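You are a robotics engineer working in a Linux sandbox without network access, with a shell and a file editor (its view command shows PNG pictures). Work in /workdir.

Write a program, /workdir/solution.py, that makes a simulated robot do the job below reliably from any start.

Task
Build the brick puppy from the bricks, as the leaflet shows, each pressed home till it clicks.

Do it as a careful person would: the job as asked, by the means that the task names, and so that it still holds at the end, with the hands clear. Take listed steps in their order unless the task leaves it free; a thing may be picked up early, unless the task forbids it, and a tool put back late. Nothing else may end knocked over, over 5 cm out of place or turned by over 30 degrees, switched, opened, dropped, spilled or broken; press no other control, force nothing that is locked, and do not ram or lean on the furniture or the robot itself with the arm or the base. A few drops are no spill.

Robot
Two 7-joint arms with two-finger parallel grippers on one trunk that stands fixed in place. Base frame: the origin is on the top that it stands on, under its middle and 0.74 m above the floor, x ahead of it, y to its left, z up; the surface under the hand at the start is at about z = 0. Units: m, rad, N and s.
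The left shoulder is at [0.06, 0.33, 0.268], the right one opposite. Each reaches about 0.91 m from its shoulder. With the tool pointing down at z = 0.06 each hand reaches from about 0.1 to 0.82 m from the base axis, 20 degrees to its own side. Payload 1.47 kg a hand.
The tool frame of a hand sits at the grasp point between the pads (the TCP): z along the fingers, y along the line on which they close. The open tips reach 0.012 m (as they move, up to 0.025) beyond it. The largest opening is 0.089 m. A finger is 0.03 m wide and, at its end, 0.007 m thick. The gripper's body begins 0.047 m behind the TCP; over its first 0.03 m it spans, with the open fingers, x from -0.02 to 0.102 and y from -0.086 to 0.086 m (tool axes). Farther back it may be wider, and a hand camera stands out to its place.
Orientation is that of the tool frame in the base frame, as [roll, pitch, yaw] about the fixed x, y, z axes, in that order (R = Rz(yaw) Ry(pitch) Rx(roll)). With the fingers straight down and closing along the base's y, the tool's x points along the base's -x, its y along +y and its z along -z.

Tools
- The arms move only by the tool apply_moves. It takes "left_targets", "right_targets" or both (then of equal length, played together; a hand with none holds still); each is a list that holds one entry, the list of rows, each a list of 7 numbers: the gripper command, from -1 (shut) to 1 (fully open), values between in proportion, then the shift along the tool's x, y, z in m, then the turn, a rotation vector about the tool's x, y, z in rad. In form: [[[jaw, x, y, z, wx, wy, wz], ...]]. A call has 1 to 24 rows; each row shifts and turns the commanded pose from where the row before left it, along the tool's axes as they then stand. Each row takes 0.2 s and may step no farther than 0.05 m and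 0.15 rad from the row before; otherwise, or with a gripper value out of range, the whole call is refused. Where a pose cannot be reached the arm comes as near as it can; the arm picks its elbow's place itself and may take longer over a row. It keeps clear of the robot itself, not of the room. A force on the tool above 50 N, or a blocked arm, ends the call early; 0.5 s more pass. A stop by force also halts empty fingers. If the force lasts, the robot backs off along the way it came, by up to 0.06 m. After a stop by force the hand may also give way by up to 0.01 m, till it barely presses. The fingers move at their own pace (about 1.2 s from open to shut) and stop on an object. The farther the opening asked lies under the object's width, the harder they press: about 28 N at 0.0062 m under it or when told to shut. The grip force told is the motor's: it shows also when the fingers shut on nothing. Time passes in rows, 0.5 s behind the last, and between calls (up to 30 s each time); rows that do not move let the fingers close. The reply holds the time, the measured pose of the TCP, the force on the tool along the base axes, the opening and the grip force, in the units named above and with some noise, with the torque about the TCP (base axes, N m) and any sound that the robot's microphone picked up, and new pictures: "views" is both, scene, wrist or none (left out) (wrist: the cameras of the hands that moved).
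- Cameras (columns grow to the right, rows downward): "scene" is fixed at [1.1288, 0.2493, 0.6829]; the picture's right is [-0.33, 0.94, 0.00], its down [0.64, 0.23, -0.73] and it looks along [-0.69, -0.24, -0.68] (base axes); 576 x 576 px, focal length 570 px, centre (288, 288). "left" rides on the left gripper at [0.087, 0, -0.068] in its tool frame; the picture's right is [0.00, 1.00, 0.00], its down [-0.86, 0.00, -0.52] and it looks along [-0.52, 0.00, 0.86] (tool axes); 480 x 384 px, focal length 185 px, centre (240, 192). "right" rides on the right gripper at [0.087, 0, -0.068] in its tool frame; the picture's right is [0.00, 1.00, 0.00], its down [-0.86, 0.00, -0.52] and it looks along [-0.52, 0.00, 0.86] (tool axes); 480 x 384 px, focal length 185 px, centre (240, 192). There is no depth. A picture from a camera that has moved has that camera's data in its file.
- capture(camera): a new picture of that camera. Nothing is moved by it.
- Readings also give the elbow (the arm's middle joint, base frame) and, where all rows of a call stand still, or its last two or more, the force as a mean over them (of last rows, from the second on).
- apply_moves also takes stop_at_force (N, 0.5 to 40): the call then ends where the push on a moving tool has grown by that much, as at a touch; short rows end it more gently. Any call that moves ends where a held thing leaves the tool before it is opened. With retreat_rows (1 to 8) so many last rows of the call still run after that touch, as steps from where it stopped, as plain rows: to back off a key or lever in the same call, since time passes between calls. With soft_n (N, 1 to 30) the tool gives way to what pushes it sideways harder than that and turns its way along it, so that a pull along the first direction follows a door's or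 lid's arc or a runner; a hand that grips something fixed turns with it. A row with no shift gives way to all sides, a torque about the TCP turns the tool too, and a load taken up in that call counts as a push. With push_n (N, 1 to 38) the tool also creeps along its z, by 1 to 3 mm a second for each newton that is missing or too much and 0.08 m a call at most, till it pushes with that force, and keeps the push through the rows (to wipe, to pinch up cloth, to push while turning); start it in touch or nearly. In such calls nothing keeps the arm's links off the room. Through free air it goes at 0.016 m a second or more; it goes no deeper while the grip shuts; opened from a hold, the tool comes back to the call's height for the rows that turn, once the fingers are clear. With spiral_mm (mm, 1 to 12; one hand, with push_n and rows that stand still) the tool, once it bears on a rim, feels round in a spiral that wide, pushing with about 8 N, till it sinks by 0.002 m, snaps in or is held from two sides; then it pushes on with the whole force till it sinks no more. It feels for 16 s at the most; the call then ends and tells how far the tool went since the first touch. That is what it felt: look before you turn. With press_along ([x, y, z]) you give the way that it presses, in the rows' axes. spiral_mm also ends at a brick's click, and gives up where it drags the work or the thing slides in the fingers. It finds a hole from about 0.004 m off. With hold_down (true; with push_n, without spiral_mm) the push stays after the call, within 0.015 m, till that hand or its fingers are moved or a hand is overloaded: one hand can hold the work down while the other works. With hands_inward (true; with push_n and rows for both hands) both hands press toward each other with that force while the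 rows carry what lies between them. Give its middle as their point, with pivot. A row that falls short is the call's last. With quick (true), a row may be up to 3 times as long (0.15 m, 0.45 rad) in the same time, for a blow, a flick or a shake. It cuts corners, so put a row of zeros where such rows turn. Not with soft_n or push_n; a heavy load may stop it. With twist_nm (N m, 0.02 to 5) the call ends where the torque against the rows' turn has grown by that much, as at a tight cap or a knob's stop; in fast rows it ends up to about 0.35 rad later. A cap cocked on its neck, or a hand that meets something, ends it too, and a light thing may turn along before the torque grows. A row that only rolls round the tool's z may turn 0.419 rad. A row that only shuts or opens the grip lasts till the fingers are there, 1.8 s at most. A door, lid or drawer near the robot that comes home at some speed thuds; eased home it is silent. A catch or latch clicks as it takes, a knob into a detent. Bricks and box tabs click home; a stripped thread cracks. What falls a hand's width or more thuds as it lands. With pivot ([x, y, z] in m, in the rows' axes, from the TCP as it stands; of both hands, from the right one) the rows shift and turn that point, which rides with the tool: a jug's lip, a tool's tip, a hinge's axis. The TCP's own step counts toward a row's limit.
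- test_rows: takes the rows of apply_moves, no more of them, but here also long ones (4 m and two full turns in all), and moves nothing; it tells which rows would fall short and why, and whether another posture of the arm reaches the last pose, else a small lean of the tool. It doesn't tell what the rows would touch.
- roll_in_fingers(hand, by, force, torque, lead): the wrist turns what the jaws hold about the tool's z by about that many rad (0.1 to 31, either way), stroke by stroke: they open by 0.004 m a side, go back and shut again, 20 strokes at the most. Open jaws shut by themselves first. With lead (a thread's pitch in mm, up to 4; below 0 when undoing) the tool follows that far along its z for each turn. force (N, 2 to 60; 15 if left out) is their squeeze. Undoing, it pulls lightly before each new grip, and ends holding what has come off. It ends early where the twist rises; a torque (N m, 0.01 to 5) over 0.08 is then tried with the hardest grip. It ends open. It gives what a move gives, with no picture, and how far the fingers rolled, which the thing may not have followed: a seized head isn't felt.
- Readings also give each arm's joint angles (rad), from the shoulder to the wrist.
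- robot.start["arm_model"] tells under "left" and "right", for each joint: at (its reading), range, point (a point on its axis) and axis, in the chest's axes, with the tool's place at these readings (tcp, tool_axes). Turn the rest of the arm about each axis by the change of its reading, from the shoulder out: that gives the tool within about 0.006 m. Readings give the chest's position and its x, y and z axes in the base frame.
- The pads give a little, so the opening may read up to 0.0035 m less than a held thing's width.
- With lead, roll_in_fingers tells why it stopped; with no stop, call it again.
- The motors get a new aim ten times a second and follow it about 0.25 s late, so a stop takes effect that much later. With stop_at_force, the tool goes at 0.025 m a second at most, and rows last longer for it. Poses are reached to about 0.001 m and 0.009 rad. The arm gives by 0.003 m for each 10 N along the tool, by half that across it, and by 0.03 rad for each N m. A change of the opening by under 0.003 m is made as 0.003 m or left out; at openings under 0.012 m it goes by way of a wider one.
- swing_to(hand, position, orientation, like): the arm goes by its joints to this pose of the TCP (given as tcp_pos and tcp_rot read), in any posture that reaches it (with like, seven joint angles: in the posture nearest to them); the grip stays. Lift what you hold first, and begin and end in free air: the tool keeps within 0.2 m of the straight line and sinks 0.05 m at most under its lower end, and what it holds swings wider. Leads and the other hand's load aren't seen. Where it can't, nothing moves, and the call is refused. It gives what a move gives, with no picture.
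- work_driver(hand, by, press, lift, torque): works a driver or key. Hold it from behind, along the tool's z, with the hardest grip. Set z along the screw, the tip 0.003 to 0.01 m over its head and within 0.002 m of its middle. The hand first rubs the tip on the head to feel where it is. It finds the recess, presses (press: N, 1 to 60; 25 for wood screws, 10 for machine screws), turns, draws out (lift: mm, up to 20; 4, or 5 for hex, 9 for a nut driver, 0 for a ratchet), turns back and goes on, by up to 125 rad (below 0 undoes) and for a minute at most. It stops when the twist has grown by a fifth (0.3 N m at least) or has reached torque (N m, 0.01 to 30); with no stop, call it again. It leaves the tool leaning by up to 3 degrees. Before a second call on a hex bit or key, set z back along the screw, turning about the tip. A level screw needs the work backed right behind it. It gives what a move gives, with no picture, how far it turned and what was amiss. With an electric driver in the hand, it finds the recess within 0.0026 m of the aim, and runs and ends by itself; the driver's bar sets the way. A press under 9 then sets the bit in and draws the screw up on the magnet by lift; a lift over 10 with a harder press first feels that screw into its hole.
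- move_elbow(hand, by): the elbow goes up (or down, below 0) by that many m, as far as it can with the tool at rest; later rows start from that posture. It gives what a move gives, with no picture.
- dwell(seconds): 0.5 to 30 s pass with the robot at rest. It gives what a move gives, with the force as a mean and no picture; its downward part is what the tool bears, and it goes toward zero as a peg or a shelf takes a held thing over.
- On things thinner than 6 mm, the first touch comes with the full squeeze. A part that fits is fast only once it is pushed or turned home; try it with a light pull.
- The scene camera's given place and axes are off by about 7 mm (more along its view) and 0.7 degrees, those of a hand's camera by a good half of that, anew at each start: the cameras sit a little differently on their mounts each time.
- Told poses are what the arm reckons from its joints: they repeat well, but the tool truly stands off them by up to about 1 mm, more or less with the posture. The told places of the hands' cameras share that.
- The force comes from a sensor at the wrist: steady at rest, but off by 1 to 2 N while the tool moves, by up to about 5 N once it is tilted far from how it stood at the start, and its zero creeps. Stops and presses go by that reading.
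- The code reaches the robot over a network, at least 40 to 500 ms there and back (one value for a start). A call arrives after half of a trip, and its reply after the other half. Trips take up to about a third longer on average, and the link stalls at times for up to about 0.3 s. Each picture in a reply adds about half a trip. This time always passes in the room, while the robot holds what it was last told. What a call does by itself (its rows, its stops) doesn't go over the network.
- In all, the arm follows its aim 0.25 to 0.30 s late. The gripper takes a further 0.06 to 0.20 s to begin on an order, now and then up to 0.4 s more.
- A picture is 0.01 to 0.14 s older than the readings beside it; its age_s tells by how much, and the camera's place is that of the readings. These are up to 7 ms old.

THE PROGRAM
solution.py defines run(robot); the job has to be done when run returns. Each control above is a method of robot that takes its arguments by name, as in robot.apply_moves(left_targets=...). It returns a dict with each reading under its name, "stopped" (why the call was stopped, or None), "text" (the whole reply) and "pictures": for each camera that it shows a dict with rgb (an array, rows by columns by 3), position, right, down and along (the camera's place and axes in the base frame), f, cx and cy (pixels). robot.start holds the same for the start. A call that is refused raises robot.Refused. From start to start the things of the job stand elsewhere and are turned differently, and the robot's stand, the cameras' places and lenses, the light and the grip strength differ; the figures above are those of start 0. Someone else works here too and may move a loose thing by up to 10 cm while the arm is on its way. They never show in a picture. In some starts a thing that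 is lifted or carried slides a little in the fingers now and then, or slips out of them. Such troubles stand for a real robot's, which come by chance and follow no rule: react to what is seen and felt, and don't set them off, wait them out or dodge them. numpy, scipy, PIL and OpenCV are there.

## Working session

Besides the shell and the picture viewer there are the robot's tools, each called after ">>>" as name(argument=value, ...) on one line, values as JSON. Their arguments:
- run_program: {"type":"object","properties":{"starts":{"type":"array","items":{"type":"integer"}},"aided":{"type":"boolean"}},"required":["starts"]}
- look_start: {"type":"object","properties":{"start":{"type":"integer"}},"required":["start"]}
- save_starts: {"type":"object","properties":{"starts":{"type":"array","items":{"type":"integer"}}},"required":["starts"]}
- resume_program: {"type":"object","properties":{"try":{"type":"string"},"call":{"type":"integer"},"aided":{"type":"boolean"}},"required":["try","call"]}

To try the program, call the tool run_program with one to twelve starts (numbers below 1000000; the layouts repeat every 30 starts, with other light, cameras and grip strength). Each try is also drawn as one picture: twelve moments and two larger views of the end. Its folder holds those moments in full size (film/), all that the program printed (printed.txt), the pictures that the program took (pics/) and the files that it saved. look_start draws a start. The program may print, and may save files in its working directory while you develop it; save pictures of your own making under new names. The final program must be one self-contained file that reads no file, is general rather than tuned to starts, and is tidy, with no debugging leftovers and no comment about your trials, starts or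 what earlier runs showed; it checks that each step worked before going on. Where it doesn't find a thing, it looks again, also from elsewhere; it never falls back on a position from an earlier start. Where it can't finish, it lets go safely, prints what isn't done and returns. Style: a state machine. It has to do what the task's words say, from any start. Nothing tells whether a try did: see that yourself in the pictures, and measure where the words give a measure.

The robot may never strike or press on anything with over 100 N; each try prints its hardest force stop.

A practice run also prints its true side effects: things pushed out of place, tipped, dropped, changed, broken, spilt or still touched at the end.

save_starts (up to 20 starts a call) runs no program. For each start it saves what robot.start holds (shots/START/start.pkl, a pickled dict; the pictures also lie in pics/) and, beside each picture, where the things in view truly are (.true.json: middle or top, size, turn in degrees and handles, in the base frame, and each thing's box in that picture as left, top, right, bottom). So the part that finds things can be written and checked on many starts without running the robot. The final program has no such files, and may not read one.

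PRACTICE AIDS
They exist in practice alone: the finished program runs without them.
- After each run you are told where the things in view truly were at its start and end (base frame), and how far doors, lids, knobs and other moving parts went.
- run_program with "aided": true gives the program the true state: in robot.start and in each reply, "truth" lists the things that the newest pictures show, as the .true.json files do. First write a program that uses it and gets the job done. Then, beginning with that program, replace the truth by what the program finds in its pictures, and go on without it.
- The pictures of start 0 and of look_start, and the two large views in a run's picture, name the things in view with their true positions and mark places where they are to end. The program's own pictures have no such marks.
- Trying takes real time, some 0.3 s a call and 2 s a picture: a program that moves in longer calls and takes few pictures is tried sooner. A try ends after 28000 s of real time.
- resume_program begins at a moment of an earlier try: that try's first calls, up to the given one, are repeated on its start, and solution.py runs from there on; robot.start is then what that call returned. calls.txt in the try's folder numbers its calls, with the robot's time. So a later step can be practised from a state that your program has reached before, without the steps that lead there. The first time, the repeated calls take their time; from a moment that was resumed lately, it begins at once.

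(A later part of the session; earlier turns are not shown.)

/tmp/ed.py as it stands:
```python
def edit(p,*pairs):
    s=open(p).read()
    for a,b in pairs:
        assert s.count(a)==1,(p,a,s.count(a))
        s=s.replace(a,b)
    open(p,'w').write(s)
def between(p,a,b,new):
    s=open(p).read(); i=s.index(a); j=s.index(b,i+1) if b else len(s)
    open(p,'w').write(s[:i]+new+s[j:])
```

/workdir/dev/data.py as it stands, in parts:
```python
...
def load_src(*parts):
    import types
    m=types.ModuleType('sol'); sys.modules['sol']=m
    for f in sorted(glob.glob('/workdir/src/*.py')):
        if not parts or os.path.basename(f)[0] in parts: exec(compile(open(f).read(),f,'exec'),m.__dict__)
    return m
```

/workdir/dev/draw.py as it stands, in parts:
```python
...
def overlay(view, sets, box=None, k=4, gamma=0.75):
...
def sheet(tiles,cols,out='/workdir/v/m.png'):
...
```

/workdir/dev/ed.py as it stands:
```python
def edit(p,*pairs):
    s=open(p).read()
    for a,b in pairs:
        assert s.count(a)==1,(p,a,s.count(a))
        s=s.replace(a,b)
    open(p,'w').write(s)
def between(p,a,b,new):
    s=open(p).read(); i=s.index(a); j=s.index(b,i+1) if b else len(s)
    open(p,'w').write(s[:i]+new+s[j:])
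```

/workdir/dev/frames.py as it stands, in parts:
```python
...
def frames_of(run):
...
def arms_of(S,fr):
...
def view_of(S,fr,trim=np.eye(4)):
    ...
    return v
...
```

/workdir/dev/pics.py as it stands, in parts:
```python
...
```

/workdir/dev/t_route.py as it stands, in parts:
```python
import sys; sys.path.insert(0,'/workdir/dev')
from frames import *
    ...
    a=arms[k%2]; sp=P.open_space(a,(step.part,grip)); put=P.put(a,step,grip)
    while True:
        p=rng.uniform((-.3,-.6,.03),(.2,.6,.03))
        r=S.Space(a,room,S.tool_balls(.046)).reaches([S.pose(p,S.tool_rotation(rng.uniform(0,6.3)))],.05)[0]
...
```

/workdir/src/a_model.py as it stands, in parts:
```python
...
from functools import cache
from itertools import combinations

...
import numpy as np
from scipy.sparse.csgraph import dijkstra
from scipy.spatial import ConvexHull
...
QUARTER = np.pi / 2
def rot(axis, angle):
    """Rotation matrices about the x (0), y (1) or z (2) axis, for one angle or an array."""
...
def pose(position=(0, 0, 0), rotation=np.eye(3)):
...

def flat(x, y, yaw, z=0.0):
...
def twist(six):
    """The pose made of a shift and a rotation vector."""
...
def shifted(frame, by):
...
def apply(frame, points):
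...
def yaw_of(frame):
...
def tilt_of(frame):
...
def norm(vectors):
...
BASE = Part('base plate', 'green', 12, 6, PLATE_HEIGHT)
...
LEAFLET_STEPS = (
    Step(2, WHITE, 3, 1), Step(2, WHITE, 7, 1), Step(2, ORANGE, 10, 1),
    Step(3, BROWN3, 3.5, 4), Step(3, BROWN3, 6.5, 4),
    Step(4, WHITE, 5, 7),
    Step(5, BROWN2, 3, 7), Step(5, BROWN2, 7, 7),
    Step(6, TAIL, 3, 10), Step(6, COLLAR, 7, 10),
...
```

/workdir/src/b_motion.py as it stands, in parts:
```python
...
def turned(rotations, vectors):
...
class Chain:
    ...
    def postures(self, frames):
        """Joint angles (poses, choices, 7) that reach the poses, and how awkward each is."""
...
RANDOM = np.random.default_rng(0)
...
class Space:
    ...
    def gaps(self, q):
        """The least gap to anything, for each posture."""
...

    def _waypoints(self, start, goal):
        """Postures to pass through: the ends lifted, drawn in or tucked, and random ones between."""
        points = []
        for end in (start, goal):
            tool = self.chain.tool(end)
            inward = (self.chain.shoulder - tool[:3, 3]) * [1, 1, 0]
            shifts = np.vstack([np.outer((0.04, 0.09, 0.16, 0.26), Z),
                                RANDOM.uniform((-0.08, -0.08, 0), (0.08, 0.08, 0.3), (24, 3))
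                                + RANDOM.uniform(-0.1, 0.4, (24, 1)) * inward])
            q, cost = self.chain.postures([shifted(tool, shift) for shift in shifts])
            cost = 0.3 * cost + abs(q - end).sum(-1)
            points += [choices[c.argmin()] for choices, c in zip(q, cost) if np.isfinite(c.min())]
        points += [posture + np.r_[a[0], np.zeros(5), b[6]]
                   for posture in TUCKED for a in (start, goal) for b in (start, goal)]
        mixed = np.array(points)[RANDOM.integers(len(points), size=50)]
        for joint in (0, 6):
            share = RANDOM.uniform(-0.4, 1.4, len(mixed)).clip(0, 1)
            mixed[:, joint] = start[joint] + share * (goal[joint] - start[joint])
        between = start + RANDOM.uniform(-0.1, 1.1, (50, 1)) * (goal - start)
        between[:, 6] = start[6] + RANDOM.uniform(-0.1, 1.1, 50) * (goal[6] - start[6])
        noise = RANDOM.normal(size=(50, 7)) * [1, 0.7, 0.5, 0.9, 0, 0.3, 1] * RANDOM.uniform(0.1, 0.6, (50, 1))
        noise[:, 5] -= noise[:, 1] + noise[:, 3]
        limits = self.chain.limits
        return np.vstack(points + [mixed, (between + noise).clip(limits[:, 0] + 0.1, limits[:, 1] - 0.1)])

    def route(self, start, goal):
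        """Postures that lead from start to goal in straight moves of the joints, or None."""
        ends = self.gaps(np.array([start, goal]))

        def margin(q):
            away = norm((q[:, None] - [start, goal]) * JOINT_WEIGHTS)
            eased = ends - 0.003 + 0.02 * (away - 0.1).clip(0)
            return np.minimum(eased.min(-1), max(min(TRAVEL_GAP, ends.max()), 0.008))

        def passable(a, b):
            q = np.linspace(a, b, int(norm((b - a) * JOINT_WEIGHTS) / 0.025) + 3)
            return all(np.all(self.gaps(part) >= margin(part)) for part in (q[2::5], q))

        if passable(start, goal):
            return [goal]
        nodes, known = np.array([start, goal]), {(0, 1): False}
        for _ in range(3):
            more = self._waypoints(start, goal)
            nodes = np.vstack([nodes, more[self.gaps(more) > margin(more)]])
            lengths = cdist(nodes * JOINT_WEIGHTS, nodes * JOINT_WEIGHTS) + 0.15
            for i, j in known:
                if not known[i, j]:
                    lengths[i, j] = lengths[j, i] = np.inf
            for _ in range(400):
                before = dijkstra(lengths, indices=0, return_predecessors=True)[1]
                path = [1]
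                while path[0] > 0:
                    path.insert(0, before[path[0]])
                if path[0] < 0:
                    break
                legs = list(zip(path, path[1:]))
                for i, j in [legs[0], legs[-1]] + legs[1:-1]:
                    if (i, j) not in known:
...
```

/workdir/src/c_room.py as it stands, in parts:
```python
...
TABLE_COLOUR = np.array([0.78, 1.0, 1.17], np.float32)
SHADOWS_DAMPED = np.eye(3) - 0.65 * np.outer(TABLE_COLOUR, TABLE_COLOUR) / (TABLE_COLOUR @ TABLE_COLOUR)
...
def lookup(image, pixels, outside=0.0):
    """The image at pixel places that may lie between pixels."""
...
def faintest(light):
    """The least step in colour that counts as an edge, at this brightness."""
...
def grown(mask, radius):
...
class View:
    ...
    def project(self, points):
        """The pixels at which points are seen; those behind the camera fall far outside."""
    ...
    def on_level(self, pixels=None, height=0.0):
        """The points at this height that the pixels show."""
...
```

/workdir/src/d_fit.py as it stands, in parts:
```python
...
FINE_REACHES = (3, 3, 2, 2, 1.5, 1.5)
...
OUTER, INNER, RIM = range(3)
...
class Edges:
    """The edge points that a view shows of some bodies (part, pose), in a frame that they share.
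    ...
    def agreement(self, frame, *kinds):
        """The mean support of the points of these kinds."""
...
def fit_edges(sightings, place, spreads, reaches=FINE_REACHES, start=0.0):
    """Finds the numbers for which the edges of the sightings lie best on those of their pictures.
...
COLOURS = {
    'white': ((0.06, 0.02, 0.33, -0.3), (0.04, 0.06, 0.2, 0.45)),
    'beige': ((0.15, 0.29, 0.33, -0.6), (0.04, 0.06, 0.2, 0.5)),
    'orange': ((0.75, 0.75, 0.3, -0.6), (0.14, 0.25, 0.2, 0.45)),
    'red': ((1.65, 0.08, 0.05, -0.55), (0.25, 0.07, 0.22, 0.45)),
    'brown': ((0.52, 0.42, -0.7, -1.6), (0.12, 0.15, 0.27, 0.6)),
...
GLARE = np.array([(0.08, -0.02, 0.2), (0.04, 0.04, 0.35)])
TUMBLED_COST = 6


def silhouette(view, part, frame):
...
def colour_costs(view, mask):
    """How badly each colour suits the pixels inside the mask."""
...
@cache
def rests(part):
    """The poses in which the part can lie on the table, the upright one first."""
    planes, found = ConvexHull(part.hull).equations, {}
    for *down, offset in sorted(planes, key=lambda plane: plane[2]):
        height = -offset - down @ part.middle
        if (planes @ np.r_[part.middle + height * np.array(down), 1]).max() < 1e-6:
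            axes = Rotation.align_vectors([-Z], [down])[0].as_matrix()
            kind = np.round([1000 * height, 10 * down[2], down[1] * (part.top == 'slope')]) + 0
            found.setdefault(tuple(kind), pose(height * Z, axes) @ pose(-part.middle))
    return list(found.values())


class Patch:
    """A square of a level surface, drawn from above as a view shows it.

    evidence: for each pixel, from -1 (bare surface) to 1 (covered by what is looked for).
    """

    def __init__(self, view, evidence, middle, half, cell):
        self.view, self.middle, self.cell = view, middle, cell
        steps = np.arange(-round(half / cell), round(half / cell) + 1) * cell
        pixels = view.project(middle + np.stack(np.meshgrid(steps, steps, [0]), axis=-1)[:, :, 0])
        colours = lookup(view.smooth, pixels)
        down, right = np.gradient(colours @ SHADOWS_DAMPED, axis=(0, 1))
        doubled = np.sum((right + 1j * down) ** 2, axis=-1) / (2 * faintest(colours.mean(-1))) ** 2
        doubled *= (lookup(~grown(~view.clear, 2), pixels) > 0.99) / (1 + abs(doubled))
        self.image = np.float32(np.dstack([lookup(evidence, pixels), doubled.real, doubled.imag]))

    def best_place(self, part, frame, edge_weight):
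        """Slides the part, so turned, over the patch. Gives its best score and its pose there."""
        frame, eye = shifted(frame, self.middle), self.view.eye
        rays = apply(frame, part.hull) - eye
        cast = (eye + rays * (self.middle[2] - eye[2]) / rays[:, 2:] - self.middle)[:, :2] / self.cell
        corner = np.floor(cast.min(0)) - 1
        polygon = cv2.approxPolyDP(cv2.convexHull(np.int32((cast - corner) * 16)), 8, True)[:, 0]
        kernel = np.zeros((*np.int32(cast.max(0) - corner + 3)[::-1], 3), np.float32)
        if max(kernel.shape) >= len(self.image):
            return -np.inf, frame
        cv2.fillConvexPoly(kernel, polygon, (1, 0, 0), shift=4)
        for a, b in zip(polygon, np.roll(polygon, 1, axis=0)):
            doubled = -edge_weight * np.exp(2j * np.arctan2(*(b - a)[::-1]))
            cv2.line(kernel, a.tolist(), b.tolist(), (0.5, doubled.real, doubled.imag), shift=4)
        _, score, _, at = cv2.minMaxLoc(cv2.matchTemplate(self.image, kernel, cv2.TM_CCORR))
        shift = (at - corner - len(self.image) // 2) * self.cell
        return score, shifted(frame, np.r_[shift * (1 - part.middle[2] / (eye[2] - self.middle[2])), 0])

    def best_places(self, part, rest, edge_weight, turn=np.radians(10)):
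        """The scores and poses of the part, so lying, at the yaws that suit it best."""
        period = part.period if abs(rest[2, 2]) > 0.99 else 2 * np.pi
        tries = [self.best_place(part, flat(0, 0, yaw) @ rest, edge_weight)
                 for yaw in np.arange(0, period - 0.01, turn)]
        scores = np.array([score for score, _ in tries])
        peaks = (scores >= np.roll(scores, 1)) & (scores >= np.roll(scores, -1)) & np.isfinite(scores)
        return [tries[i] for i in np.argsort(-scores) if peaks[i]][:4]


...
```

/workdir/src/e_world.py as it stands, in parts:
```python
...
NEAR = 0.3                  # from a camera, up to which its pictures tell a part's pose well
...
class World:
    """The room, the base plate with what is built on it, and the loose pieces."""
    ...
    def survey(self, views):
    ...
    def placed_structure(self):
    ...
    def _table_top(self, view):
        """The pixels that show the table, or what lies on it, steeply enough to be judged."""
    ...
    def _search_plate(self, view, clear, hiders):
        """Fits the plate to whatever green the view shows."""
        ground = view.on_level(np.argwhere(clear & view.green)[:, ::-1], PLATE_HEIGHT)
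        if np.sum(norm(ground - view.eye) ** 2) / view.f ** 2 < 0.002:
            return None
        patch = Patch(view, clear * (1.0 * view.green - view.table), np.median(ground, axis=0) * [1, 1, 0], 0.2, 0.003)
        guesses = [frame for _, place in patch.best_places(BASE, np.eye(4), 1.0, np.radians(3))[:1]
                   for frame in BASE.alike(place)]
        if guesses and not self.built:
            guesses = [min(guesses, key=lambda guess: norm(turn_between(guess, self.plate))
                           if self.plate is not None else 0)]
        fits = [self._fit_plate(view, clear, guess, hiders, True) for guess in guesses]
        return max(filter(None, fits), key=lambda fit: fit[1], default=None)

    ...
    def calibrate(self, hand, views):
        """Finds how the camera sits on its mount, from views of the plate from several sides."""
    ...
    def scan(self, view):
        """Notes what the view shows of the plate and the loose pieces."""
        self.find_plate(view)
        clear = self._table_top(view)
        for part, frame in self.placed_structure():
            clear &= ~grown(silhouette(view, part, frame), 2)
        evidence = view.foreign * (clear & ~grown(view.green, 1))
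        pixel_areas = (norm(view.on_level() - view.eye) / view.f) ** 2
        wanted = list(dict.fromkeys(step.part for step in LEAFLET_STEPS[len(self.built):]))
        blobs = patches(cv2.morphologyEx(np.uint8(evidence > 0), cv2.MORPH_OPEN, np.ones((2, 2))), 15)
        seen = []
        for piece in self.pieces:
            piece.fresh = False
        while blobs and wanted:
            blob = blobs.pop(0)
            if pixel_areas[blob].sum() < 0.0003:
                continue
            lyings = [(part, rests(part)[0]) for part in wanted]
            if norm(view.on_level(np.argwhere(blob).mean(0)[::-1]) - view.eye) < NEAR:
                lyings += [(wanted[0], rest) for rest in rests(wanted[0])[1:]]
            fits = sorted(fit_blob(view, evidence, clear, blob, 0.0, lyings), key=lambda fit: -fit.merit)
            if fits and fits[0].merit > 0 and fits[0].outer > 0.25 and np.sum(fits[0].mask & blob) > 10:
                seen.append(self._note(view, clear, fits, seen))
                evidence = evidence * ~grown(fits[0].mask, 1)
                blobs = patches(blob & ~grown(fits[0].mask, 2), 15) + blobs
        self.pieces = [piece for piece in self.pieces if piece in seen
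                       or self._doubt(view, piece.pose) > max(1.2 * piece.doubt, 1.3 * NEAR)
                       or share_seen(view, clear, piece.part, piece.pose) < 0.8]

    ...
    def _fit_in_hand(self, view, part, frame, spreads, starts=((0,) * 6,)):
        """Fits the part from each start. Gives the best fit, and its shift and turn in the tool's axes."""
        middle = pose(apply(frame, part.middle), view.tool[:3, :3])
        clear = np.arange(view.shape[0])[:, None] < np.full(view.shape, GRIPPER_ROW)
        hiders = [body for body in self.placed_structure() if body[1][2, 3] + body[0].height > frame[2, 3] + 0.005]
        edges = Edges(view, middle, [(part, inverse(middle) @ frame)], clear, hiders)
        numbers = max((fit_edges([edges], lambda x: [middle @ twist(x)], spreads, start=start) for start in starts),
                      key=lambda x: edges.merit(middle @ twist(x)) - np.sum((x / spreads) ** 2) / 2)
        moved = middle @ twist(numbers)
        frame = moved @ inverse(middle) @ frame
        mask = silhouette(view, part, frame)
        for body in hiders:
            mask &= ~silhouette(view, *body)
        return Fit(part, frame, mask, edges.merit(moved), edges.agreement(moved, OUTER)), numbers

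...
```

```bash
cd /workdir && export OMP_NUM_THREADS=1 && cat > /tmp/e1.py <<'EOF'
import sys; sys.path.insert(0,'/workdir/dev')
from ed import *
between('/workdir/src/b_motion.py','    def _waypoints(','    def route(','''    def _waypoints(self, start, goal, count):
        """Postures to pass through: the ends lifted or tucked, and some times count random ones."""
        points = [posture + np.r_[a[0], np.zeros(5), b[6]]
                  for posture in TUCKED for a in (start, goal) for b in (start, goal)]
        for end in (start, goal):
            tool = self.chain.tool(end)
            inward = (self.chain.shoulder - tool[:3, 3]) * [1, 1, 0]
            shifts = np.vstack([np.outer((0.04, 0.09, 0.16, 0.26), Z),
                                RANDOM.uniform((-0.08, -0.08, 0), (0.08, 0.08, 0.3), (count, 3))
                                + RANDOM.uniform(-0.1, 0.4, (count, 1)) * inward])
            q, cost = self.chain.postures([shifted(tool, shift) for shift in shifts])
            cost = 0.3 * cost + abs(q - end).sum(-1)
            points += [choices[c.argmin()] for choices, c in zip(q, cost) if np.isfinite(c.min())]
        mixed = np.array(points)[RANDOM.integers(len(points), size=count)]
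        for joint in (0, 6):
            share = RANDOM.uniform(-0.4, 1.4, count).clip(0, 1)
            mixed[:, joint] = start[joint] + share * (goal[joint] - start[joint])
        noise = RANDOM.normal(size=(count, 7)) * [0.3, 0.25, 0.2, 0.3, 0, 0.1, 0.4]
        noise[:, 5] -= noise[:, 1] + noise[:, 3]
        limits = self.chain.limits
        return np.vstack(points + [mixed, (mixed + noise).clip(limits[:, 0] + 0.1, limits[:, 1] - 0.1)])

''')
edit('/workdir/src/b_motion.py',("""        for _ in range(3):
            more = self._waypoints(start, goal)
            nodes = np.vstack([nodes, more[self.gaps(more) > margin(more)]])
""","""        for count in (0, 4, 8, 12):
            more = self._waypoints(start, goal, count)
            more = more[(self.gaps(more) > margin(more)) & (cdist(more, nodes).min(1) > 0.01)]
            nodes = np.vstack([nodes, more])
"""),("            for _ in range(400):\n                before","            while True:\n                before"))
EOF
python /tmp/e1.py && timeout 500 python dev/t_route.py
```

```text
[ 2.08  -0.443  0.119  2.957  0.086  0.625  2.374]
[1.0668 0.0901 0.     2.2179 0.     0.8335 0.3163]
[0.015 0.032]
[array([ 2.0769, -0.7631,  0.0825,  2.649 ,  0.0594,  1.2529,  2.3742]), array([ 2.08 , -1.   ,  0.   ,  2.2  ,  0.   ,  1.94 ,  2.374]), array([1.0668, 0.0901, 0.    , 2.2179, 0.    , 0.8335, 0.3163])] 0.15787839889526367
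[0.389, -0.394, 0.01, 2.086, 0.003, 1.456, -0.002] [0.12]
[1.082, -0.661, 0.192, 2.311, 0.023, 1.541, 1.127] [0.1339]
[1.794, -0.941, 0.356, 2.538, 0.037, 1.627, 2.243] [0.0759]
[2.117, -0.504, 0.073, 2.929, 0.052, 0.716, 2.395] [0.0343]
[[-3.0543 -2.0246 -3.0543 -0.0524 -3.0543 -1.6581 -3.0543]
 [ 3.0543  2.0595  3.0543  3.1591  3.0543  3.1067  3.0543]]
left [ 0.389 -0.394  0.01   2.086  0.003  1.456 -0.002] [ 2.1809 -0.5078 -0.      2.9292  0.      0.7201 -0.6989] [0.0409] True
left [ 0.389 -0.394  0.01   2.086  0.003  1.456 -0.002] [ 2.1809 -0.5078 -0.      2.9292  0.      0.7201 -2.2697] [0.0364] True
left [ 0.389 -0.394  0.01   2.086  0.003  1.456 -0.002] [ 2.1809 -0.5078 -0.      2.9292  0.      0.7201  2.4427] [0.0409] True
right [-0.1502 -0.0378  0.03  ] [ 1.7361 -0.1026  0.4667  2.6278  0.0809  0.607   0.9706] [ 0.8575 -0.3023 -0.      2.6376  0.      0.8063  1.608 ]
[[3.  2.  3.  3.  4.  4.  1.  2.  3.  1.  4.  4.  3.  2.  3.  2.  2.  1.  3.  1.  3.  1.  3.  3.  3.  0.  3.  3.  1.  3.  3.  1.  3.  2.  3.  2.  3.  4.  2.  1. ]
 [0.3 0.  0.3 0.2 0.8 0.8 0.  0.  0.3 0.  0.4 0.6 0.3 0.  0.2 0.  0.2 0.  0.2 0.  0.3 0.  0.4 0.6 0.2 0.8 0.3 0.2 0.  0.3 0.3 0.  0.3 0.1 0.3 0.1 0.3 0.4 0.  0. ]]
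```

```bash
cd /workdir && grep -h -o "heard[^']*" runs/01*/notes.txt | sed 's/[0-9.]\+/N/g' | sort | uniq -c; grep -n "pop" runs/016_start39/notes.txt | cut -c1-200; n=$(grep -n "pop" runs/016_start39/notes.txt | head -1 | cut -d: -f1); sed -n "$((n-12)),$((n+14))p" runs/016_start39/notes.txt | cut -c1-190; python dev/seats.py 016 | head -8
```

```text
    148 heard: click
      2 heard: pop
726:  #442 apply right 788.6  [0.5582, -0.2024, 0.1262] F [-0.1, -1.0, 9.8] w 0.0316 ['heard: pop']
  #434 apply right 777.8  [0.5576, -0.2025, 0.1317] F [0.4, 0.1, 0.3] w 0.0316 
SAW held [-0.15 -0.11  0.  ]
SAW find_plate (array([ 0.5569, -0.203 ,  0.    ]), np.float64(0.9026))
STATE PRESS 11 black 2x4 brick cpu 96 
GOAL 11 0 [ 0.558  -0.203   0.1225] yaw -0.6756
  #435 apply right 779.4  [0.559, -0.2034, 0.1314] F [0.6, 0.1, 0.4] w 0.0316 
  #436 apply right 780.4  [0.5575, -0.2025, 0.1316] F [0.4, 0.2, 0.5] w 0.0316 
  #437 apply right 781.5  [0.5577, -0.2035, 0.1314] F [0.4, -0.1, 0.2] w 0.0316 
  #438 apply right 782.5  [0.5588, -0.2032, 0.1316] F [0.4, -0.1, 0.2] w 0.0316 
  #439 apply right 783.6  [0.5578, -0.2022, 0.1313] F [0.5, -0.3, 0.2] w 0.0316 
  #440 apply right 785.8 {'stop_at_force': 3} [0.5581, -0.2023, 0.1263] F [0.7, -0.3, 0.4] w 0.0316 ["stopped in row 7 (right hand): the force on the tool changed by as much as was asked; th
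  #441 apply right 787.2  [0.5582, -0.2022, 0.1263] F [0.4, -0.5, 5.2] w 0.0316 
  #442 apply right 788.6  [0.5582, -0.2024, 0.1262] F [-0.1, -1.0, 9.8] w 0.0316 ['heard: pop']
  #443 apply right 790.1  [0.5579, -0.2026, 0.126] F [-0.2, 0.2, 12.6] w 0.0316 
  #444 apply right 791.7  [0.5578, -0.2026, 0.126] F [-0.7, -0.1, 17.0] w 0.0316 
  #445 apply right 793.0  [0.5576, -0.2027, 0.1259] F [0.5, 0.0, 17.7] w 0.0316 
  #446 apply right 794.0  [0.5576, -0.2026, 0.1259] F [-0.3, -1.3, 19.8] w 0.0316 
  #447 apply right 796.6  [0.5576, -0.2025, 0.126] F [0.2, -0.1, 1.0] w 0.0316 ['heard: click']
STATE CHECK 11 black 2x4 brick cpu 96 
  #448 apply right 797.6  [0.5576, -0.2025, 0.126] F [0.0, -0.1, 0.5] w 0.0316 
SAW held [-0.14 -0.09  0.  ]
SAW find_plate (array([ 0.5573, -0.2028, -0.    ]), np.float64(0.9023))
BIAS 11 right [0.81 0.06 3.79] [-4.  2. -1.]
  #449 apply right 800.0  [0.5576, -0.2025, 0.1259] F [0.4, -0.1, 0.5] w 0.0456 
  #450 apply right 801.4  [0.5578, -0.2025, 0.1808] F [0.0, 0.1, 0.3] w 0.0456 
  #451 apply right 802.4  [0.5579, -0.2024, 0.1806] F [0.1, -0.1, 0.6] w 0.0456 
SAW find_plate (array([ 0.5572, -0.2031, -0.0001]), np.float64(0.9016))
016_start35 0:3.2/0.5 1:3.2/0.1 2:3.9/0.6 3:3.6/0.3 4:4.2/0.5 5:3.1/0.1 6:3.4/0.1 7:3.5/0.3 8:3.0/-0.1 9:3.4/0.2 10:3.5/0.1 11:3.4/-0.1 12:3.3/0.2 13:3.5/2.0T
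016_start36 0:3.4/0.1 1:3.2/0.5 2:3.6/0.2 3:3.5/0.3 4:3.4/-0.2
016_start37 0:3.8/0.5 1:3.1/-0.1 2:3.6/0.0 3:3.3/-0.1 4:3.4/-0.1 5:3.5/0.3 6:2.8/-0.4 7:3.1/0.0 8:3.6/0.1 9:3.6/0.2 10:3.6/-0.3 11:4.2/3.6x 11:3.1/-0.3 12:4.1/3.0x 12:2.9/-0.5 13:3.5/1.7T
016_start39 0:3.5/0.5 1:2.8/0.1 2:3.3/-0.1 3:3.6/0.4 4:3.8/-0.3 5:3.2/-0.3 6:2.6/-0.3 7:3.2/0.0 8:3.7/3.5x 8:3.1/-0.4 9:3.1/-0.5 10:3.6/0.3 11:3.8/3.4 12:4.1/0.3 13:6.2/6.2R 13:7.0/7.0R 13:6.6/6.6R 13:6.3/6.3R 13:6.5/6.5R 13:6.2/1.3
016_start40 0:3.9/0.8 1:3.4/0.3 2:3.2/0.1 3:3.5/0.3 4:3.3/0.3 5:3.5/0.1 6:2.6/-0.2 7:3.4/0.4 8:4.9/0.6
016_start41 0:3.5/0.4 1:3.2/0.0 2:3.4/0.1 3:3.6/0.3 4:3.4/0.4 5:4.5/3.6x 5:3.2/-0.5 6:3.2/-0.2 7:3.6/0.5 8:4.2/2.0T 9:3.3/-0.3 10:2.9/-0.4 11:3.2/0.1T 12:3.6/0.0 13:3.9/1.6T
016_start42 0:3.5/0.2 1:3.4/0.0
016_start43 0:3.3/0.2 1:3.1/0.0 2:3.2/0.0 3:3.5/-0.5 4:3.4/0.0 5:3.2/-0.3 6:3.5/0.3 7:3.6/0.3 8:3.5/0.2 9:3.1/-0.3 10:3.8/0.3 11:3.6/0.4 12:3.6/0.5 13:3.4/1.7T
```

```bash
cd /workdir && for d in runs/01[1-6]*; do echo -n "$d "; awk '/^STATE/{n=$3} /heard: /{s=$0; c=gsub(/click/,"",s); p=gsub(/pop/,"",s); if(c) printf "%d ",n; if (c>1) printf "x2 "; if(p) printf "POP%d ",n} END{print ""}' $d/notes.txt; done; grep -h "heard" runs/01*/notes.txt | grep -v "'heard: click'\]" | cut -c1-250 | head
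```

```text
runs/011_start32 0 1 2 3 
runs/011_start33 0 1 
runs/012_start32 0 
runs/013_start32 runs/014_start32 runs/015_start32 0 1 2 3 4 5 6 7 8 9 10 11 12 POP13 
runs/015_start33 0 1 2 3 4 5 6 7 8 9 10 11 12 13 
runs/015_start34 0 1 2 3 4 5 6 7 8 9 10 11 12 13 
runs/015_start51 0 1 2 3 4 5 6 7 8 9 10 11 12 13 
runs/016_start35 0 1 2 3 4 5 6 7 8 9 10 11 12 13 
runs/016_start36 0 1 2 3 4 
runs/016_start37 0 1 2 3 4 5 6 7 8 9 10 11 12 13 
runs/016_start39 0 1 2 3 4 5 6 7 8 9 10 POP11 11 12 13 
runs/016_start40 0 1 2 3 4 5 6 7 8 
runs/016_start41 0 1 2 3 4 5 6 7 8 9 10 11 12 13 
runs/016_start42 0 1 
runs/016_start43 0 1 2 3 4 5 6 7 8 9 10 11 12 13 
  #681 swing left 879.5  [0.5267, 0.3187, 0.1381] F [-0.2, 0.7, 0.1] w 0.0316 ['heard: pop', 'stops so far: 12, the hardest at 75 N', 'stopped (left hand): the force on the tool passed its limit at 50 N (the readings are from after the stop); the com
  #442 apply right 788.6  [0.5582, -0.2024, 0.1262] F [-0.1, -1.0, 9.8] w 0.0316 ['heard: pop']awk: fatal: cannot open file `runs/013_start32/notes.txt' for reading: No such file or directory
awk: fatal: cannot open file `runs/014_start32/notes.txt' for reading: No such file or directory
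```

```bash
cd /workdir && export OMP_NUM_THREADS=1 && python dev/pics.py 016_start42:136:146 016_start36:72:84 | head -30; cat dev/data.py
```

```text
start42 139 orange two-by-two brick [0.313, -0.296, 0.016] 157.0 19
start42 141 orange two-by-two brick [0.313, -0.296, 0.016] 157.0 19
start42 143 orange two-by-two brick [0.313, -0.296, 0.016] 157.0 19
start42 145 orange two-by-two brick [0.313, -0.296, 0.016] 157.0 19
start36 73 white two-by-two brick [0.254, -0.019, 0.017] -123.0 22
start36 76 white two-by-two brick [0.254, -0.019, 0.017] -123.0 22
start36 79 white two-by-two brick [0.254, -0.019, 0.017] -123.0 22
"""Loading of saved starts and recorded runs."""
import pickle, glob, json, os, re, sys
import numpy as np, cv2
np.set_printoptions(precision=4, suppress=True, linewidth=170)
NAMES = {'green base plate':'BASE','white two-by-two brick':'WHITE','orange two-by-two brick':'ORANGE','brown two-by-three brick':'BROWN3','brown two-by-two brick':'BROWN2',
 'white two-by-two sloped brick':'TAIL','red two-by-two building plate':'COLLAR','brown two-by-four brick':'BROWN4','black two-by-four brick':'BLACK4','beige two-by-two sloped brick':'SNOUT','brown two-by-two building tile':'TILE'}
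def shot(i): return pickle.load(open(f'/workdir/shots/{i}/start.pkl','rb'))
def layout(i):
    "true things of a layout"
    th={}
    for n in (i%30,i%30+30):
        for c in ['scene','left','right']:
            f=f'/workdir/shots/{n}/pics/000_{c}.true.json'
            if os.path.exists(f):
                for t in json.load(open(f))['things']:
                    if all(np.linalg.norm(np.subtract(t['centre'],k[1]))>0.01 for k in th): th[(t['name'],tuple(t['centre']))]=t
    return list(th.values())
def load_log(run):
    "list of (name, kwargs, reply) with the pictures put back"
    d=run if os.path.isdir(run) else glob.glob(f'/workdir/runs/{run}*')[0]
    log=pickle.load(open(d+'/log.pkl','rb'))
    files={c:sorted(glob.glob(f'{d}/pics/*_{c}.png'),key=lambda f:int(os.path.basename(f).split('_')[0])) for c in ('scene','left','right')}
    for name,kw,r in log:
        if isinstance(r,dict):
            for c,p in r['pictures'].items():
                p['file']=files[c].pop(0); p['rgb']=cv2.imread(p['file'])[...,::-1].copy()
    return log
def load_src(*parts):
    import types
    m=types.ModuleType('sol'); sys.modules['sol']=m
    for f in sorted(glob.glob('/workdir/src/*.py')):
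        if not parts or os.path.basename(f)[0] in parts: exec(compile(open(f).read(),f,'exec'),m.__dict__)
    return m
```

View /workdir/v/m.png

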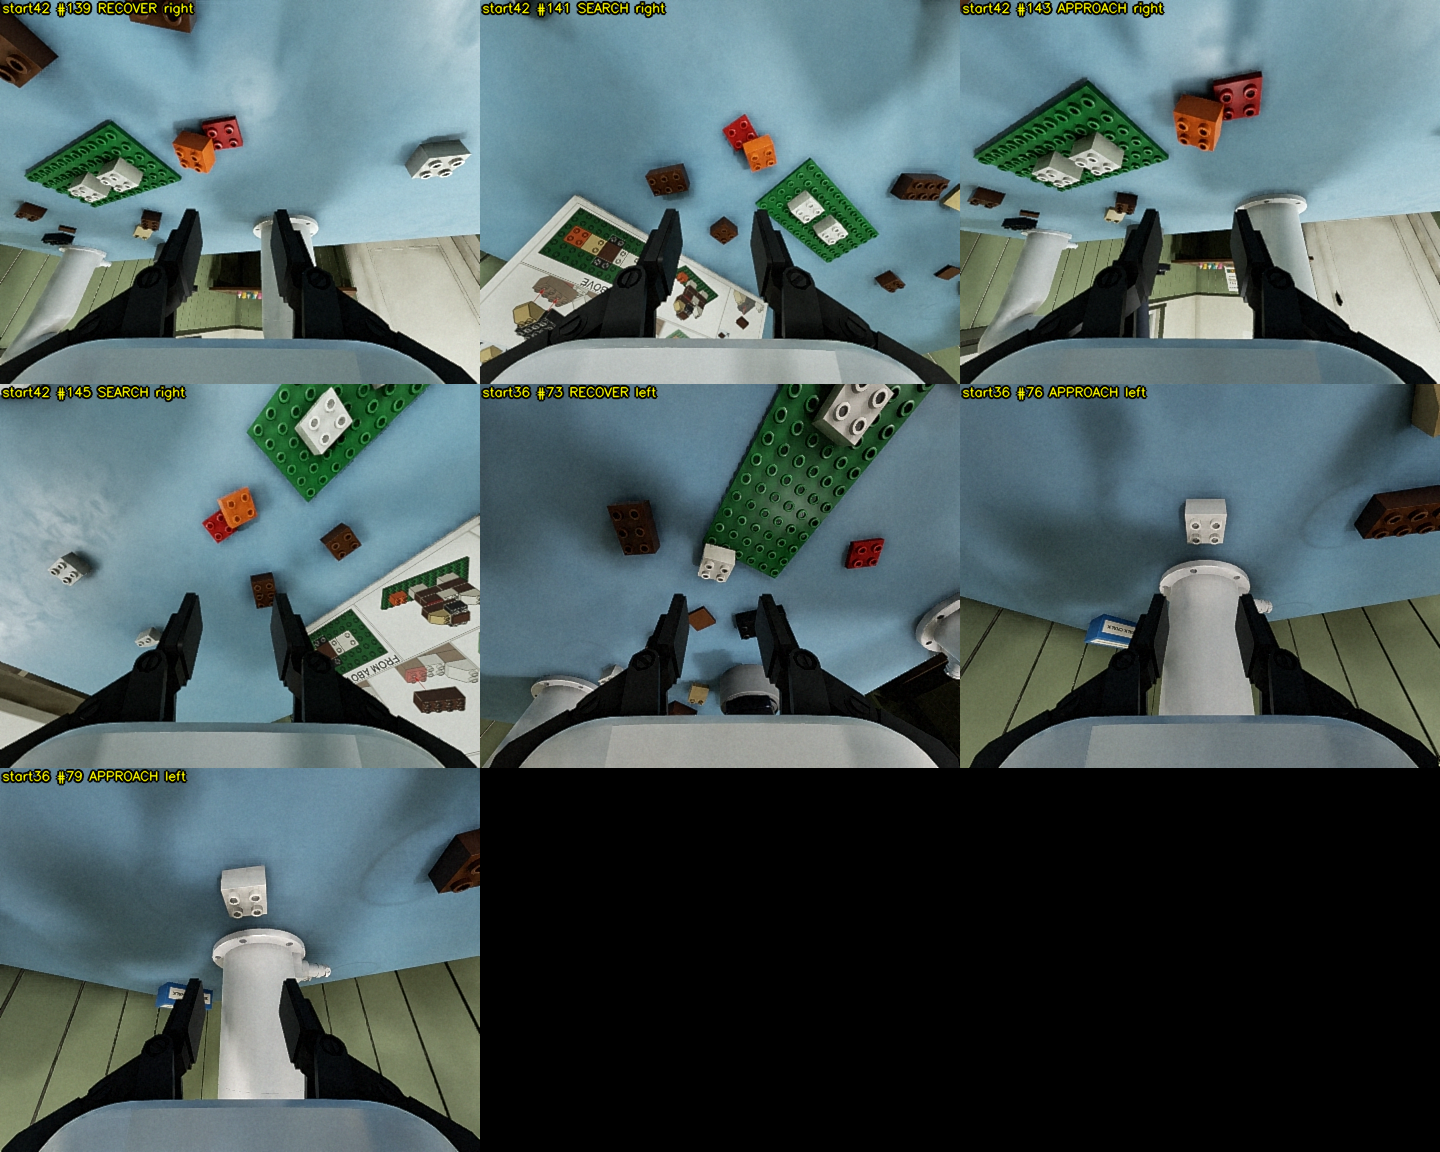

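```bash
cd /workdir && export OMP_NUM_THREADS=1 && cp -r src /tmp/src_bak1 && cat > /tmp/e1.py <<'EOF'
import sys; sys.path.insert(0,'/workdir/dev')
from ed import *
D='/workdir/src/d_fit.py'
edit(D,("TUMBLED_COST = 6\n",""))
between(D,"@cache\ndef rests(part)",None,'''class Patch:
    """A square of a level surface, drawn from above as a view shows it.

    evidence: for each pixel, from -1 (bare surface) to 1 (covered by what is looked for).
    """

    def __init__(self, view, evidence, middle, half, cell):
        self.view, self.middle, self.cell = view, middle, cell
        steps = np.arange(-round(half / cell), round(half / cell) + 1) * cell
        pixels = view.project(middle + np.stack(np.meshgrid(steps, steps, [0]), axis=-1)[:, :, 0])
        colours = lookup(view.smooth, pixels)
        down, right = np.gradient(colours @ SHADOWS_DAMPED, axis=(0, 1))
        doubled = np.sum((right + 1j * down) ** 2, axis=-1) / (2 * faintest(colours.mean(-1))) ** 2
        doubled *= (lookup(~grown(~view.clear, 2), pixels) > 0.99) / (1 + abs(doubled))
        self.image = np.float32(np.dstack([lookup(evidence, pixels), doubled.real, doubled.imag]))

    def cast(self, offsets):
        """The cells in which points are seen; both are counted from the middle."""
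        eye = self.view.eye - self.middle
        return (eye + (offsets - eye) * eye[2] / (eye[2] - offsets[:, 2:]))[:, :2] / self.cell

    def scores(self, offsets, edge_weight):
        """Slides the outline of some points over the patch. Gives its scores, and where it is unmoved."""
        cast = self.cast(offsets)
        corner = np.floor(cast.min(0)) - 1
        if np.ptp(cast, axis=0).max() > len(self.image) - 5:
            return np.zeros((1, 1)), corner
        polygon = cv2.approxPolyDP(cv2.convexHull(np.int32((cast - corner) * 16)), 8, True)[:, 0]
        kernel = np.zeros((*np.int32(cast.max(0) - corner + 3)[::-1], 3), np.float32)
        cv2.fillConvexPoly(kernel, polygon, (1, 0, 0), shift=4)
        for a, b in zip(polygon, np.roll(polygon, 1, axis=0)):
            doubled = -edge_weight * np.exp(2j * np.arctan2(*(b - a)[::-1]))
            cv2.line(kernel, a.tolist(), b.tolist(), (0.5, doubled.real, doubled.imag), shift=4)
        return cv2.matchTemplate(self.image, kernel, cv2.TM_CCORR), corner + len(self.image) // 2

    def best_places(self, part, edge_weight, turn):
        """The scores and poses of the upright part at the yaws that suit it best."""
        tries, scale = [], self.cell * (1 - part.middle[2] / self.view.eye[2])
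        for yaw in np.arange(0, part.period - 0.01, turn):
            scores, unmoved = self.scores(part.hull @ rot(2, -yaw), edge_weight)
            _, score, _, at = cv2.minMaxLoc(scores)
            tries.append((score, flat(*self.middle[:2] + (at - unmoved) * scale, yaw)))
        scores = np.array([score for score, _ in tries])
        peaks = (scores >= np.roll(scores, 1)) & (scores >= np.roll(scores, -1)) & (scores > 0)
        return [tries[i] for i in np.argsort(-scores) if peaks[i]][:4]


@dataclass(eq=False)
class Fit:
    """A part fitted to a picture, or to several."""
    part: Part
    pose: np.ndarray
    merit: float
    outer: float            # the support of its outline
    mask: np.ndarray = None


def has_colour(view, fit):
    costs = colour_costs(view, fit.mask)
    return costs[fit.part.colour] < min(costs.values()) + 5


def area_merit(view, evidence, mask, frame):
    """The evidence inside a part's outline, in the units of the merit of edges."""
    return evidence[mask].sum() * norm(frame[:3, 3] - view.eye) / view.f / 0.01


def fit_upright(view, part, frame, evidence, clear):
    """Fits a part that stands on the table near this pose."""
    edges = Edges(view, frame, [(part, np.eye(4))], clear)
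    frame = frame @ flat(*fit_edges([edges], lambda x: [frame @ flat(*x)], (0.004, 0.004, 0.15), (3, 2, 2, 1.5)))
    mask = silhouette(view, part, frame)
    return Fit(part, frame, edges.merit(frame) + area_merit(view, evidence, mask, frame),
               edges.agreement(frame, OUTER), mask)


def fit_blob(view, evidence, clear, blob, parts):
    """For each of these parts that may explain the blob, its best fit."""
    ground = view.on_level(np.argwhere(blob)[:, ::-1], 0.008)
    middle = ground.mean(0) - 0.008 * Z
    patch = Patch(view, np.where(grown(blob, 4), evidence, evidence.clip(max=0)), middle,
                  min(norm(ground - middle).max(), 0.08) + 0.055, 0.002)
    shapes = {part.shape: part for part in parts}
    places = {shape: patch.best_places(part, 2.5, np.radians(10)) for shape, part in shapes.items()}
    top = max((score for found in places.values() for score, _ in found), default=0)
    fits = {shape: [fit_upright(view, shapes[shape], frame, evidence, clear)
                    for score, frame in found if score > 0.7 * top] for shape, found in places.items()}
    return [replace(max(fits[part.shape], key=lambda fit: fit.merit), part=part)
            for part in parts if fits[part.shape]]


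# ----------------------------------------------------------------------------------------------
# Finding a part that lies anyhow
# ----------------------------------------------------------------------------------------------

UPRIGHT_SPREADS = np.array([0.003, 0.003, 0.0003, 0.003, 0.003, 0.1])
ANYHOW_SPREADS = np.array([0.005, 0.005, 0.005, 0.2, 0.2, 0.2])
INSPECTED = 0.11            # how far from its middle a place is inspected


def likeness(view, colour):
    """For each pixel, from 0 to 1, how well it suits a thing of this colour, lit or shaded."""
    red, green, blue = np.moveaxis(np.log(view.smooth + 0.05), -1, 0)
    (redder, greener, bright, _), spreads = COLOURS[colour]
    paint = np.exp(bright - np.cumsum([0, redder, greener])) - 0.05
    misses = []
    for light, glare in product((0.3, 0.55, 1.0), (0, 0.1)):
        r, g, b = np.log(light * paint * TABLE_COLOUR ** (0.3 - 0.3 * light) + glare + 0.05)
        misses.append(((red - green - r + g) / (spreads[0] + 0.06)) ** 2 + ((red - r) / 0.4) ** 2
                      + ((green - blue - g + b) / (spreads[1] + 0.04)) ** 2)
    return np.interp(np.min(misses, axis=0), (2, 5), (1, 0))


def lattice(halves, step):
    """Points at even steps in a box round the origin."""
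    steps = [np.arange(-round(half / step), round(half / step) + 1) * step for half in halves]
    return np.stack(np.meshgrid(*steps, indexing='ij'), axis=-1)


def all_turns(part):
    """Rotations that cover, about 0.3 rad apart, all the ways in which the part can be turned."""
    count = np.arange(150)[:, None]
    bearing, tilt = 2.4 * count, np.arccos(1 - 2 * count / count.max())
    spins = np.arange(0, part.period - 0.01, QUARTER / 5)
    return (rot(2, bearing) @ rot(1, tilt) @ rot(2, spins - bearing)).reshape(-1, 3, 3)


class Inspection:
    """Views of a place from several sides, and the known bodies (part, pose) in them."""

    def __init__(self, views, clears, colour):
        self.views, self.clears, self.bodies = views, clears, []
        self.evidences = [clear * np.where(view.green, -1, np.minimum(view.foreign, likeness(view, colour)))
                          for view, clear in zip(views, clears)]

    def explain(self, part, frame):
        """Adds a known body. What is seen of it no longer speaks for the part looked for."""
        self.bodies.append((part, frame))
        for view, evidence in zip(self.views, self.evidences):
            evidence[grown(silhouette(view, part, frame), 1) & ((evidence > 0) | (part is not BASE))] *= part is BASE

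    def fit(self, part, frame, spreads, reaches=FINE_REACHES):
        """Fits the part to all views at once; each may be a little off."""
        middle = frame @ pose(part.middle)
        sightings = [Edges(view, middle, [(part, pose(-part.middle))], clear, self.bodies)
                     for view, clear in zip(self.views, self.clears)]

        def place(x):
            return [shifted(middle @ twist(x[:6]), np.r_[own, 0]) for own in x[6:].reshape(-1, 2)]

        numbers = fit_edges(sightings, place, np.r_[spreads, np.full(2 * len(sightings), 0.0005)], reaches)
        frame, merit, outers = middle @ twist(numbers[:6]) @ pose(-part.middle), 0.0, []
        for edges, evidence, moved in zip(sightings, self.evidences, place(numbers)):
            merit += edges.merit(moved) + area_merit(edges.view, evidence, silhouette(edges.view, part, frame), frame)
            if np.sum(edges.kind == OUTER) > 25:
                outers.append(edges.agreement(moved, OUTER))
        return Fit(part, frame, merit, np.mean(outers) * (len(outers) > 1) if outers else 0.0)

    def _densest(self, part, near, top):
        """The point, up to that height, that the views agree most to lie inside the part."""
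        points = near * [1, 1, 0] + top / 2 * Z + lattice((INSPECTED, INSPECTED, top / 2), 0.004)
        votes = np.sort([lookup(evidence, view.project(points))
                         for view, evidence in zip(self.views, self.evidences)], axis=0)
        density = gaussian_filter(votes[:-1].mean(0).clip(0), 2, mode='constant')
        return points.reshape(-1, 3)[density.argmax()] if density.max() > 0.08 else None

    def search(self, part, near, top):
        """The best fit of the part, turned anyhow, near the point and up to that height; or None."""
        middle = self._densest(part, near, top)
        if middle is None:
            return None
        patches = [Patch(view, evidence, middle, 0.085, 0.002) for view, evidence in zip(self.views, self.evidences)]
        shifts = lattice([0.016] * 3, 0.002).reshape(-1, 3)
        casts, tries = [patch.cast(shifts) for patch in patches], []
        for turn in all_turns(part):
            offsets = (part.hull - part.middle) @ turn.T
            total = -1e3 * (middle[2] + shifts[:, 2] + offsets[:, 2].min() < -0.003)
            for patch, cast in zip(patches, casts):
                scores, unmoved = patch.scores(offsets, 2.5)
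                total += lookup(scores, cast + unmoved)
            tries.append((total.max(), pose(middle + shifts[total.argmax()], turn) @ pose(-part.middle)))
        tries.sort(key=lambda pair: -pair[0])
        fits = [self.fit(part, frame, ANYHOW_SPREADS, (6, 4, 3)) for _, frame in tries[:16]]
        fits = [self.fit(part, fit.pose, ANYHOW_SPREADS) for fit in sorted(fits, key=lambda fit: -fit.merit)[:5]]
        return max(fits, key=lambda fit: fit.merit)
''')
edit('/workdir/src/a_model.py',("from itertools import combinations","from itertools import combinations, product"),("from scipy.sparse","from scipy.ndimage import gaussian_filter\nfrom scipy.sparse"))
E='/workdir/src/e_world.py'
edit(E,("patch.best_places(BASE, np.eye(4), 1.0, np.radians(3))","patch.best_places(BASE, 1.0, np.radians(3))"),
("""            lyings = [(part, rests(part)[0]) for part in wanted]
            if norm(view.on_level(np.argwhere(blob).mean(0)[::-1]) - view.eye) < NEAR:
                lyings += [(wanted[0], rest) for rest in rests(wanted[0])[1:]]
            fits = sorted(fit_blob(view, evidence, clear, blob, 0.0, lyings), key=lambda fit: -fit.merit)
""","""            fits = sorted(fit_blob(view, evidence, clear, blob, wanted), key=lambda fit: -fit.merit)
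"""),
("return Fit(part, frame, mask, edges.merit(moved), edges.agreement(moved, OUTER)), numbers","return Fit(part, frame, edges.merit(moved), edges.agreement(moved, OUTER), mask), numbers"))
EOF
python /tmp/e1.py && cat > dev/t_odd.py <<'EOF'
import sys; sys.path.insert(0,'/workdir/dev')
from frames import *; from draw import *
import time
S=load_src()
def world_of(run,upto):
    "world as at that call: room, trims, plate, built"
    F=frames_of(run); W=S.World(arms_of(S,F[1])); W.survey([view_of(S,f) for f in F if f.state=='SURVEY'])
    groups=[]
    for a,f in zip(F,F[1:]):
        if f.state=='CALIBRATE' and f.call<upto:
            if a.state!='CALIBRATE' or a.cam!=f.cam: groups.append([])
            groups[-1].append(f)
    for g in groups:
        if g[0].cam in W.trims: continue
        W.built=list(S.LEAFLET_STEPS[:g[0].n]); vs=[view_of(S,f) for f in g]
        if not W.calibrate(g[0].cam,vs): W.calibrate(g[0].cam,vs[:4]) or W.calibrate(g[0].cam,vs[-4:])
    return F,W
if __name__=='__main__':
    F,W=world_of('016_start42',139); print(list(W.trims))
    fs=[f for f in F if 139<=f.call<=145]; W.built=list(S.LEAFLET_STEPS[:fs[0].n]); V=[view_of(S,f,W.trims[f.cam]) for f in fs]
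    for v in V: W.scan(v)
    part=S.ORANGE; near=np.array([.3,-.27,0]); t=time.time()
    I=S.Inspection(V,[W._table_top(v) for v in V],part.colour)
    for b in W.placed_structure(): I.explain(*b)
    for p in W.pieces:
        f=I.fit(p.part,p.pose,S.UPRIGHT_SPREADS); print(p.part.name,p.pose[:3,3],'%.2f %.0f'%(f.outer,f.merit))
    print(time.time()-t); t=time.time()
    f=I.search(part,near,.08); print(time.time()-t, S.apply(f.pose,[0,0,part.full_height/2]),np.degrees([S.yaw_of(f.pose),S.tilt_of(f.pose)]),f.outer,f.merit)
    tiles=[]
    for v,c,e in zip(V,I.clears,I.evidences):
        E=S.Edges(v,f.pose,[(part,np.eye(4))],c); x,y=v.project(f.pose[:3,3]).astype(int); box=(x-45,max(0,y-45),x+45,y+45)
        tiles.append(overlay(v,[(E.pixels(f.pose),(255,255,0))],box))
    for v,e in zip(V,I.evidences):
        tiles.append(cv2.resize(cv2.cvtColor(np.uint8(127*e+128),cv2.COLOR_GRAY2BGR),(360,288)))
    sheet(tiles,4)
EOF
timeout 500 python dev/t_odd.py
```

```text
['left', 'right']
brown 2x3 brick [ 0.4227 -0.3508  0.    ] 0.78 534
brown 2x4 brick [0.4512 0.1495 0.    ] 0.00 0
brown 2x2 brick [0.2972 0.0876 0.    ] 0.00 103
white 2x2 brick [0.375  0.2225 0.    ] 0.00 -33
brown 2x2 brick [ 0.4334 -0.2348  0.    ] 0.74 667
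white slope [0.4242 0.0553 0.    ] 0.00 0
brown 2x3 brick [ 0.1912 -0.1044  0.    ] 0.83 293
beige slope [ 0.1593 -0.0448  0.    ] 0.00 -22
black 2x4 brick [0.1866 0.2193 0.    ] 0.00 -17
brown tile [0.2081 0.1507 0.    ] 0.00 72
white slope [ 0.3629 -0.5644  0.    ] 0.00 -7
white 2x2 brick [ 0.2097 -0.5129  0.    ] 0.52 185
brown 2x4 brick [ 0.3147 -0.3065  0.    ] 0.24 169
1.2457740306854248
8.20660924911499 [ 0.3136 -0.2946  0.0162] [67.24  19.247] 0.8411140819656515 1010.9110819468214
```

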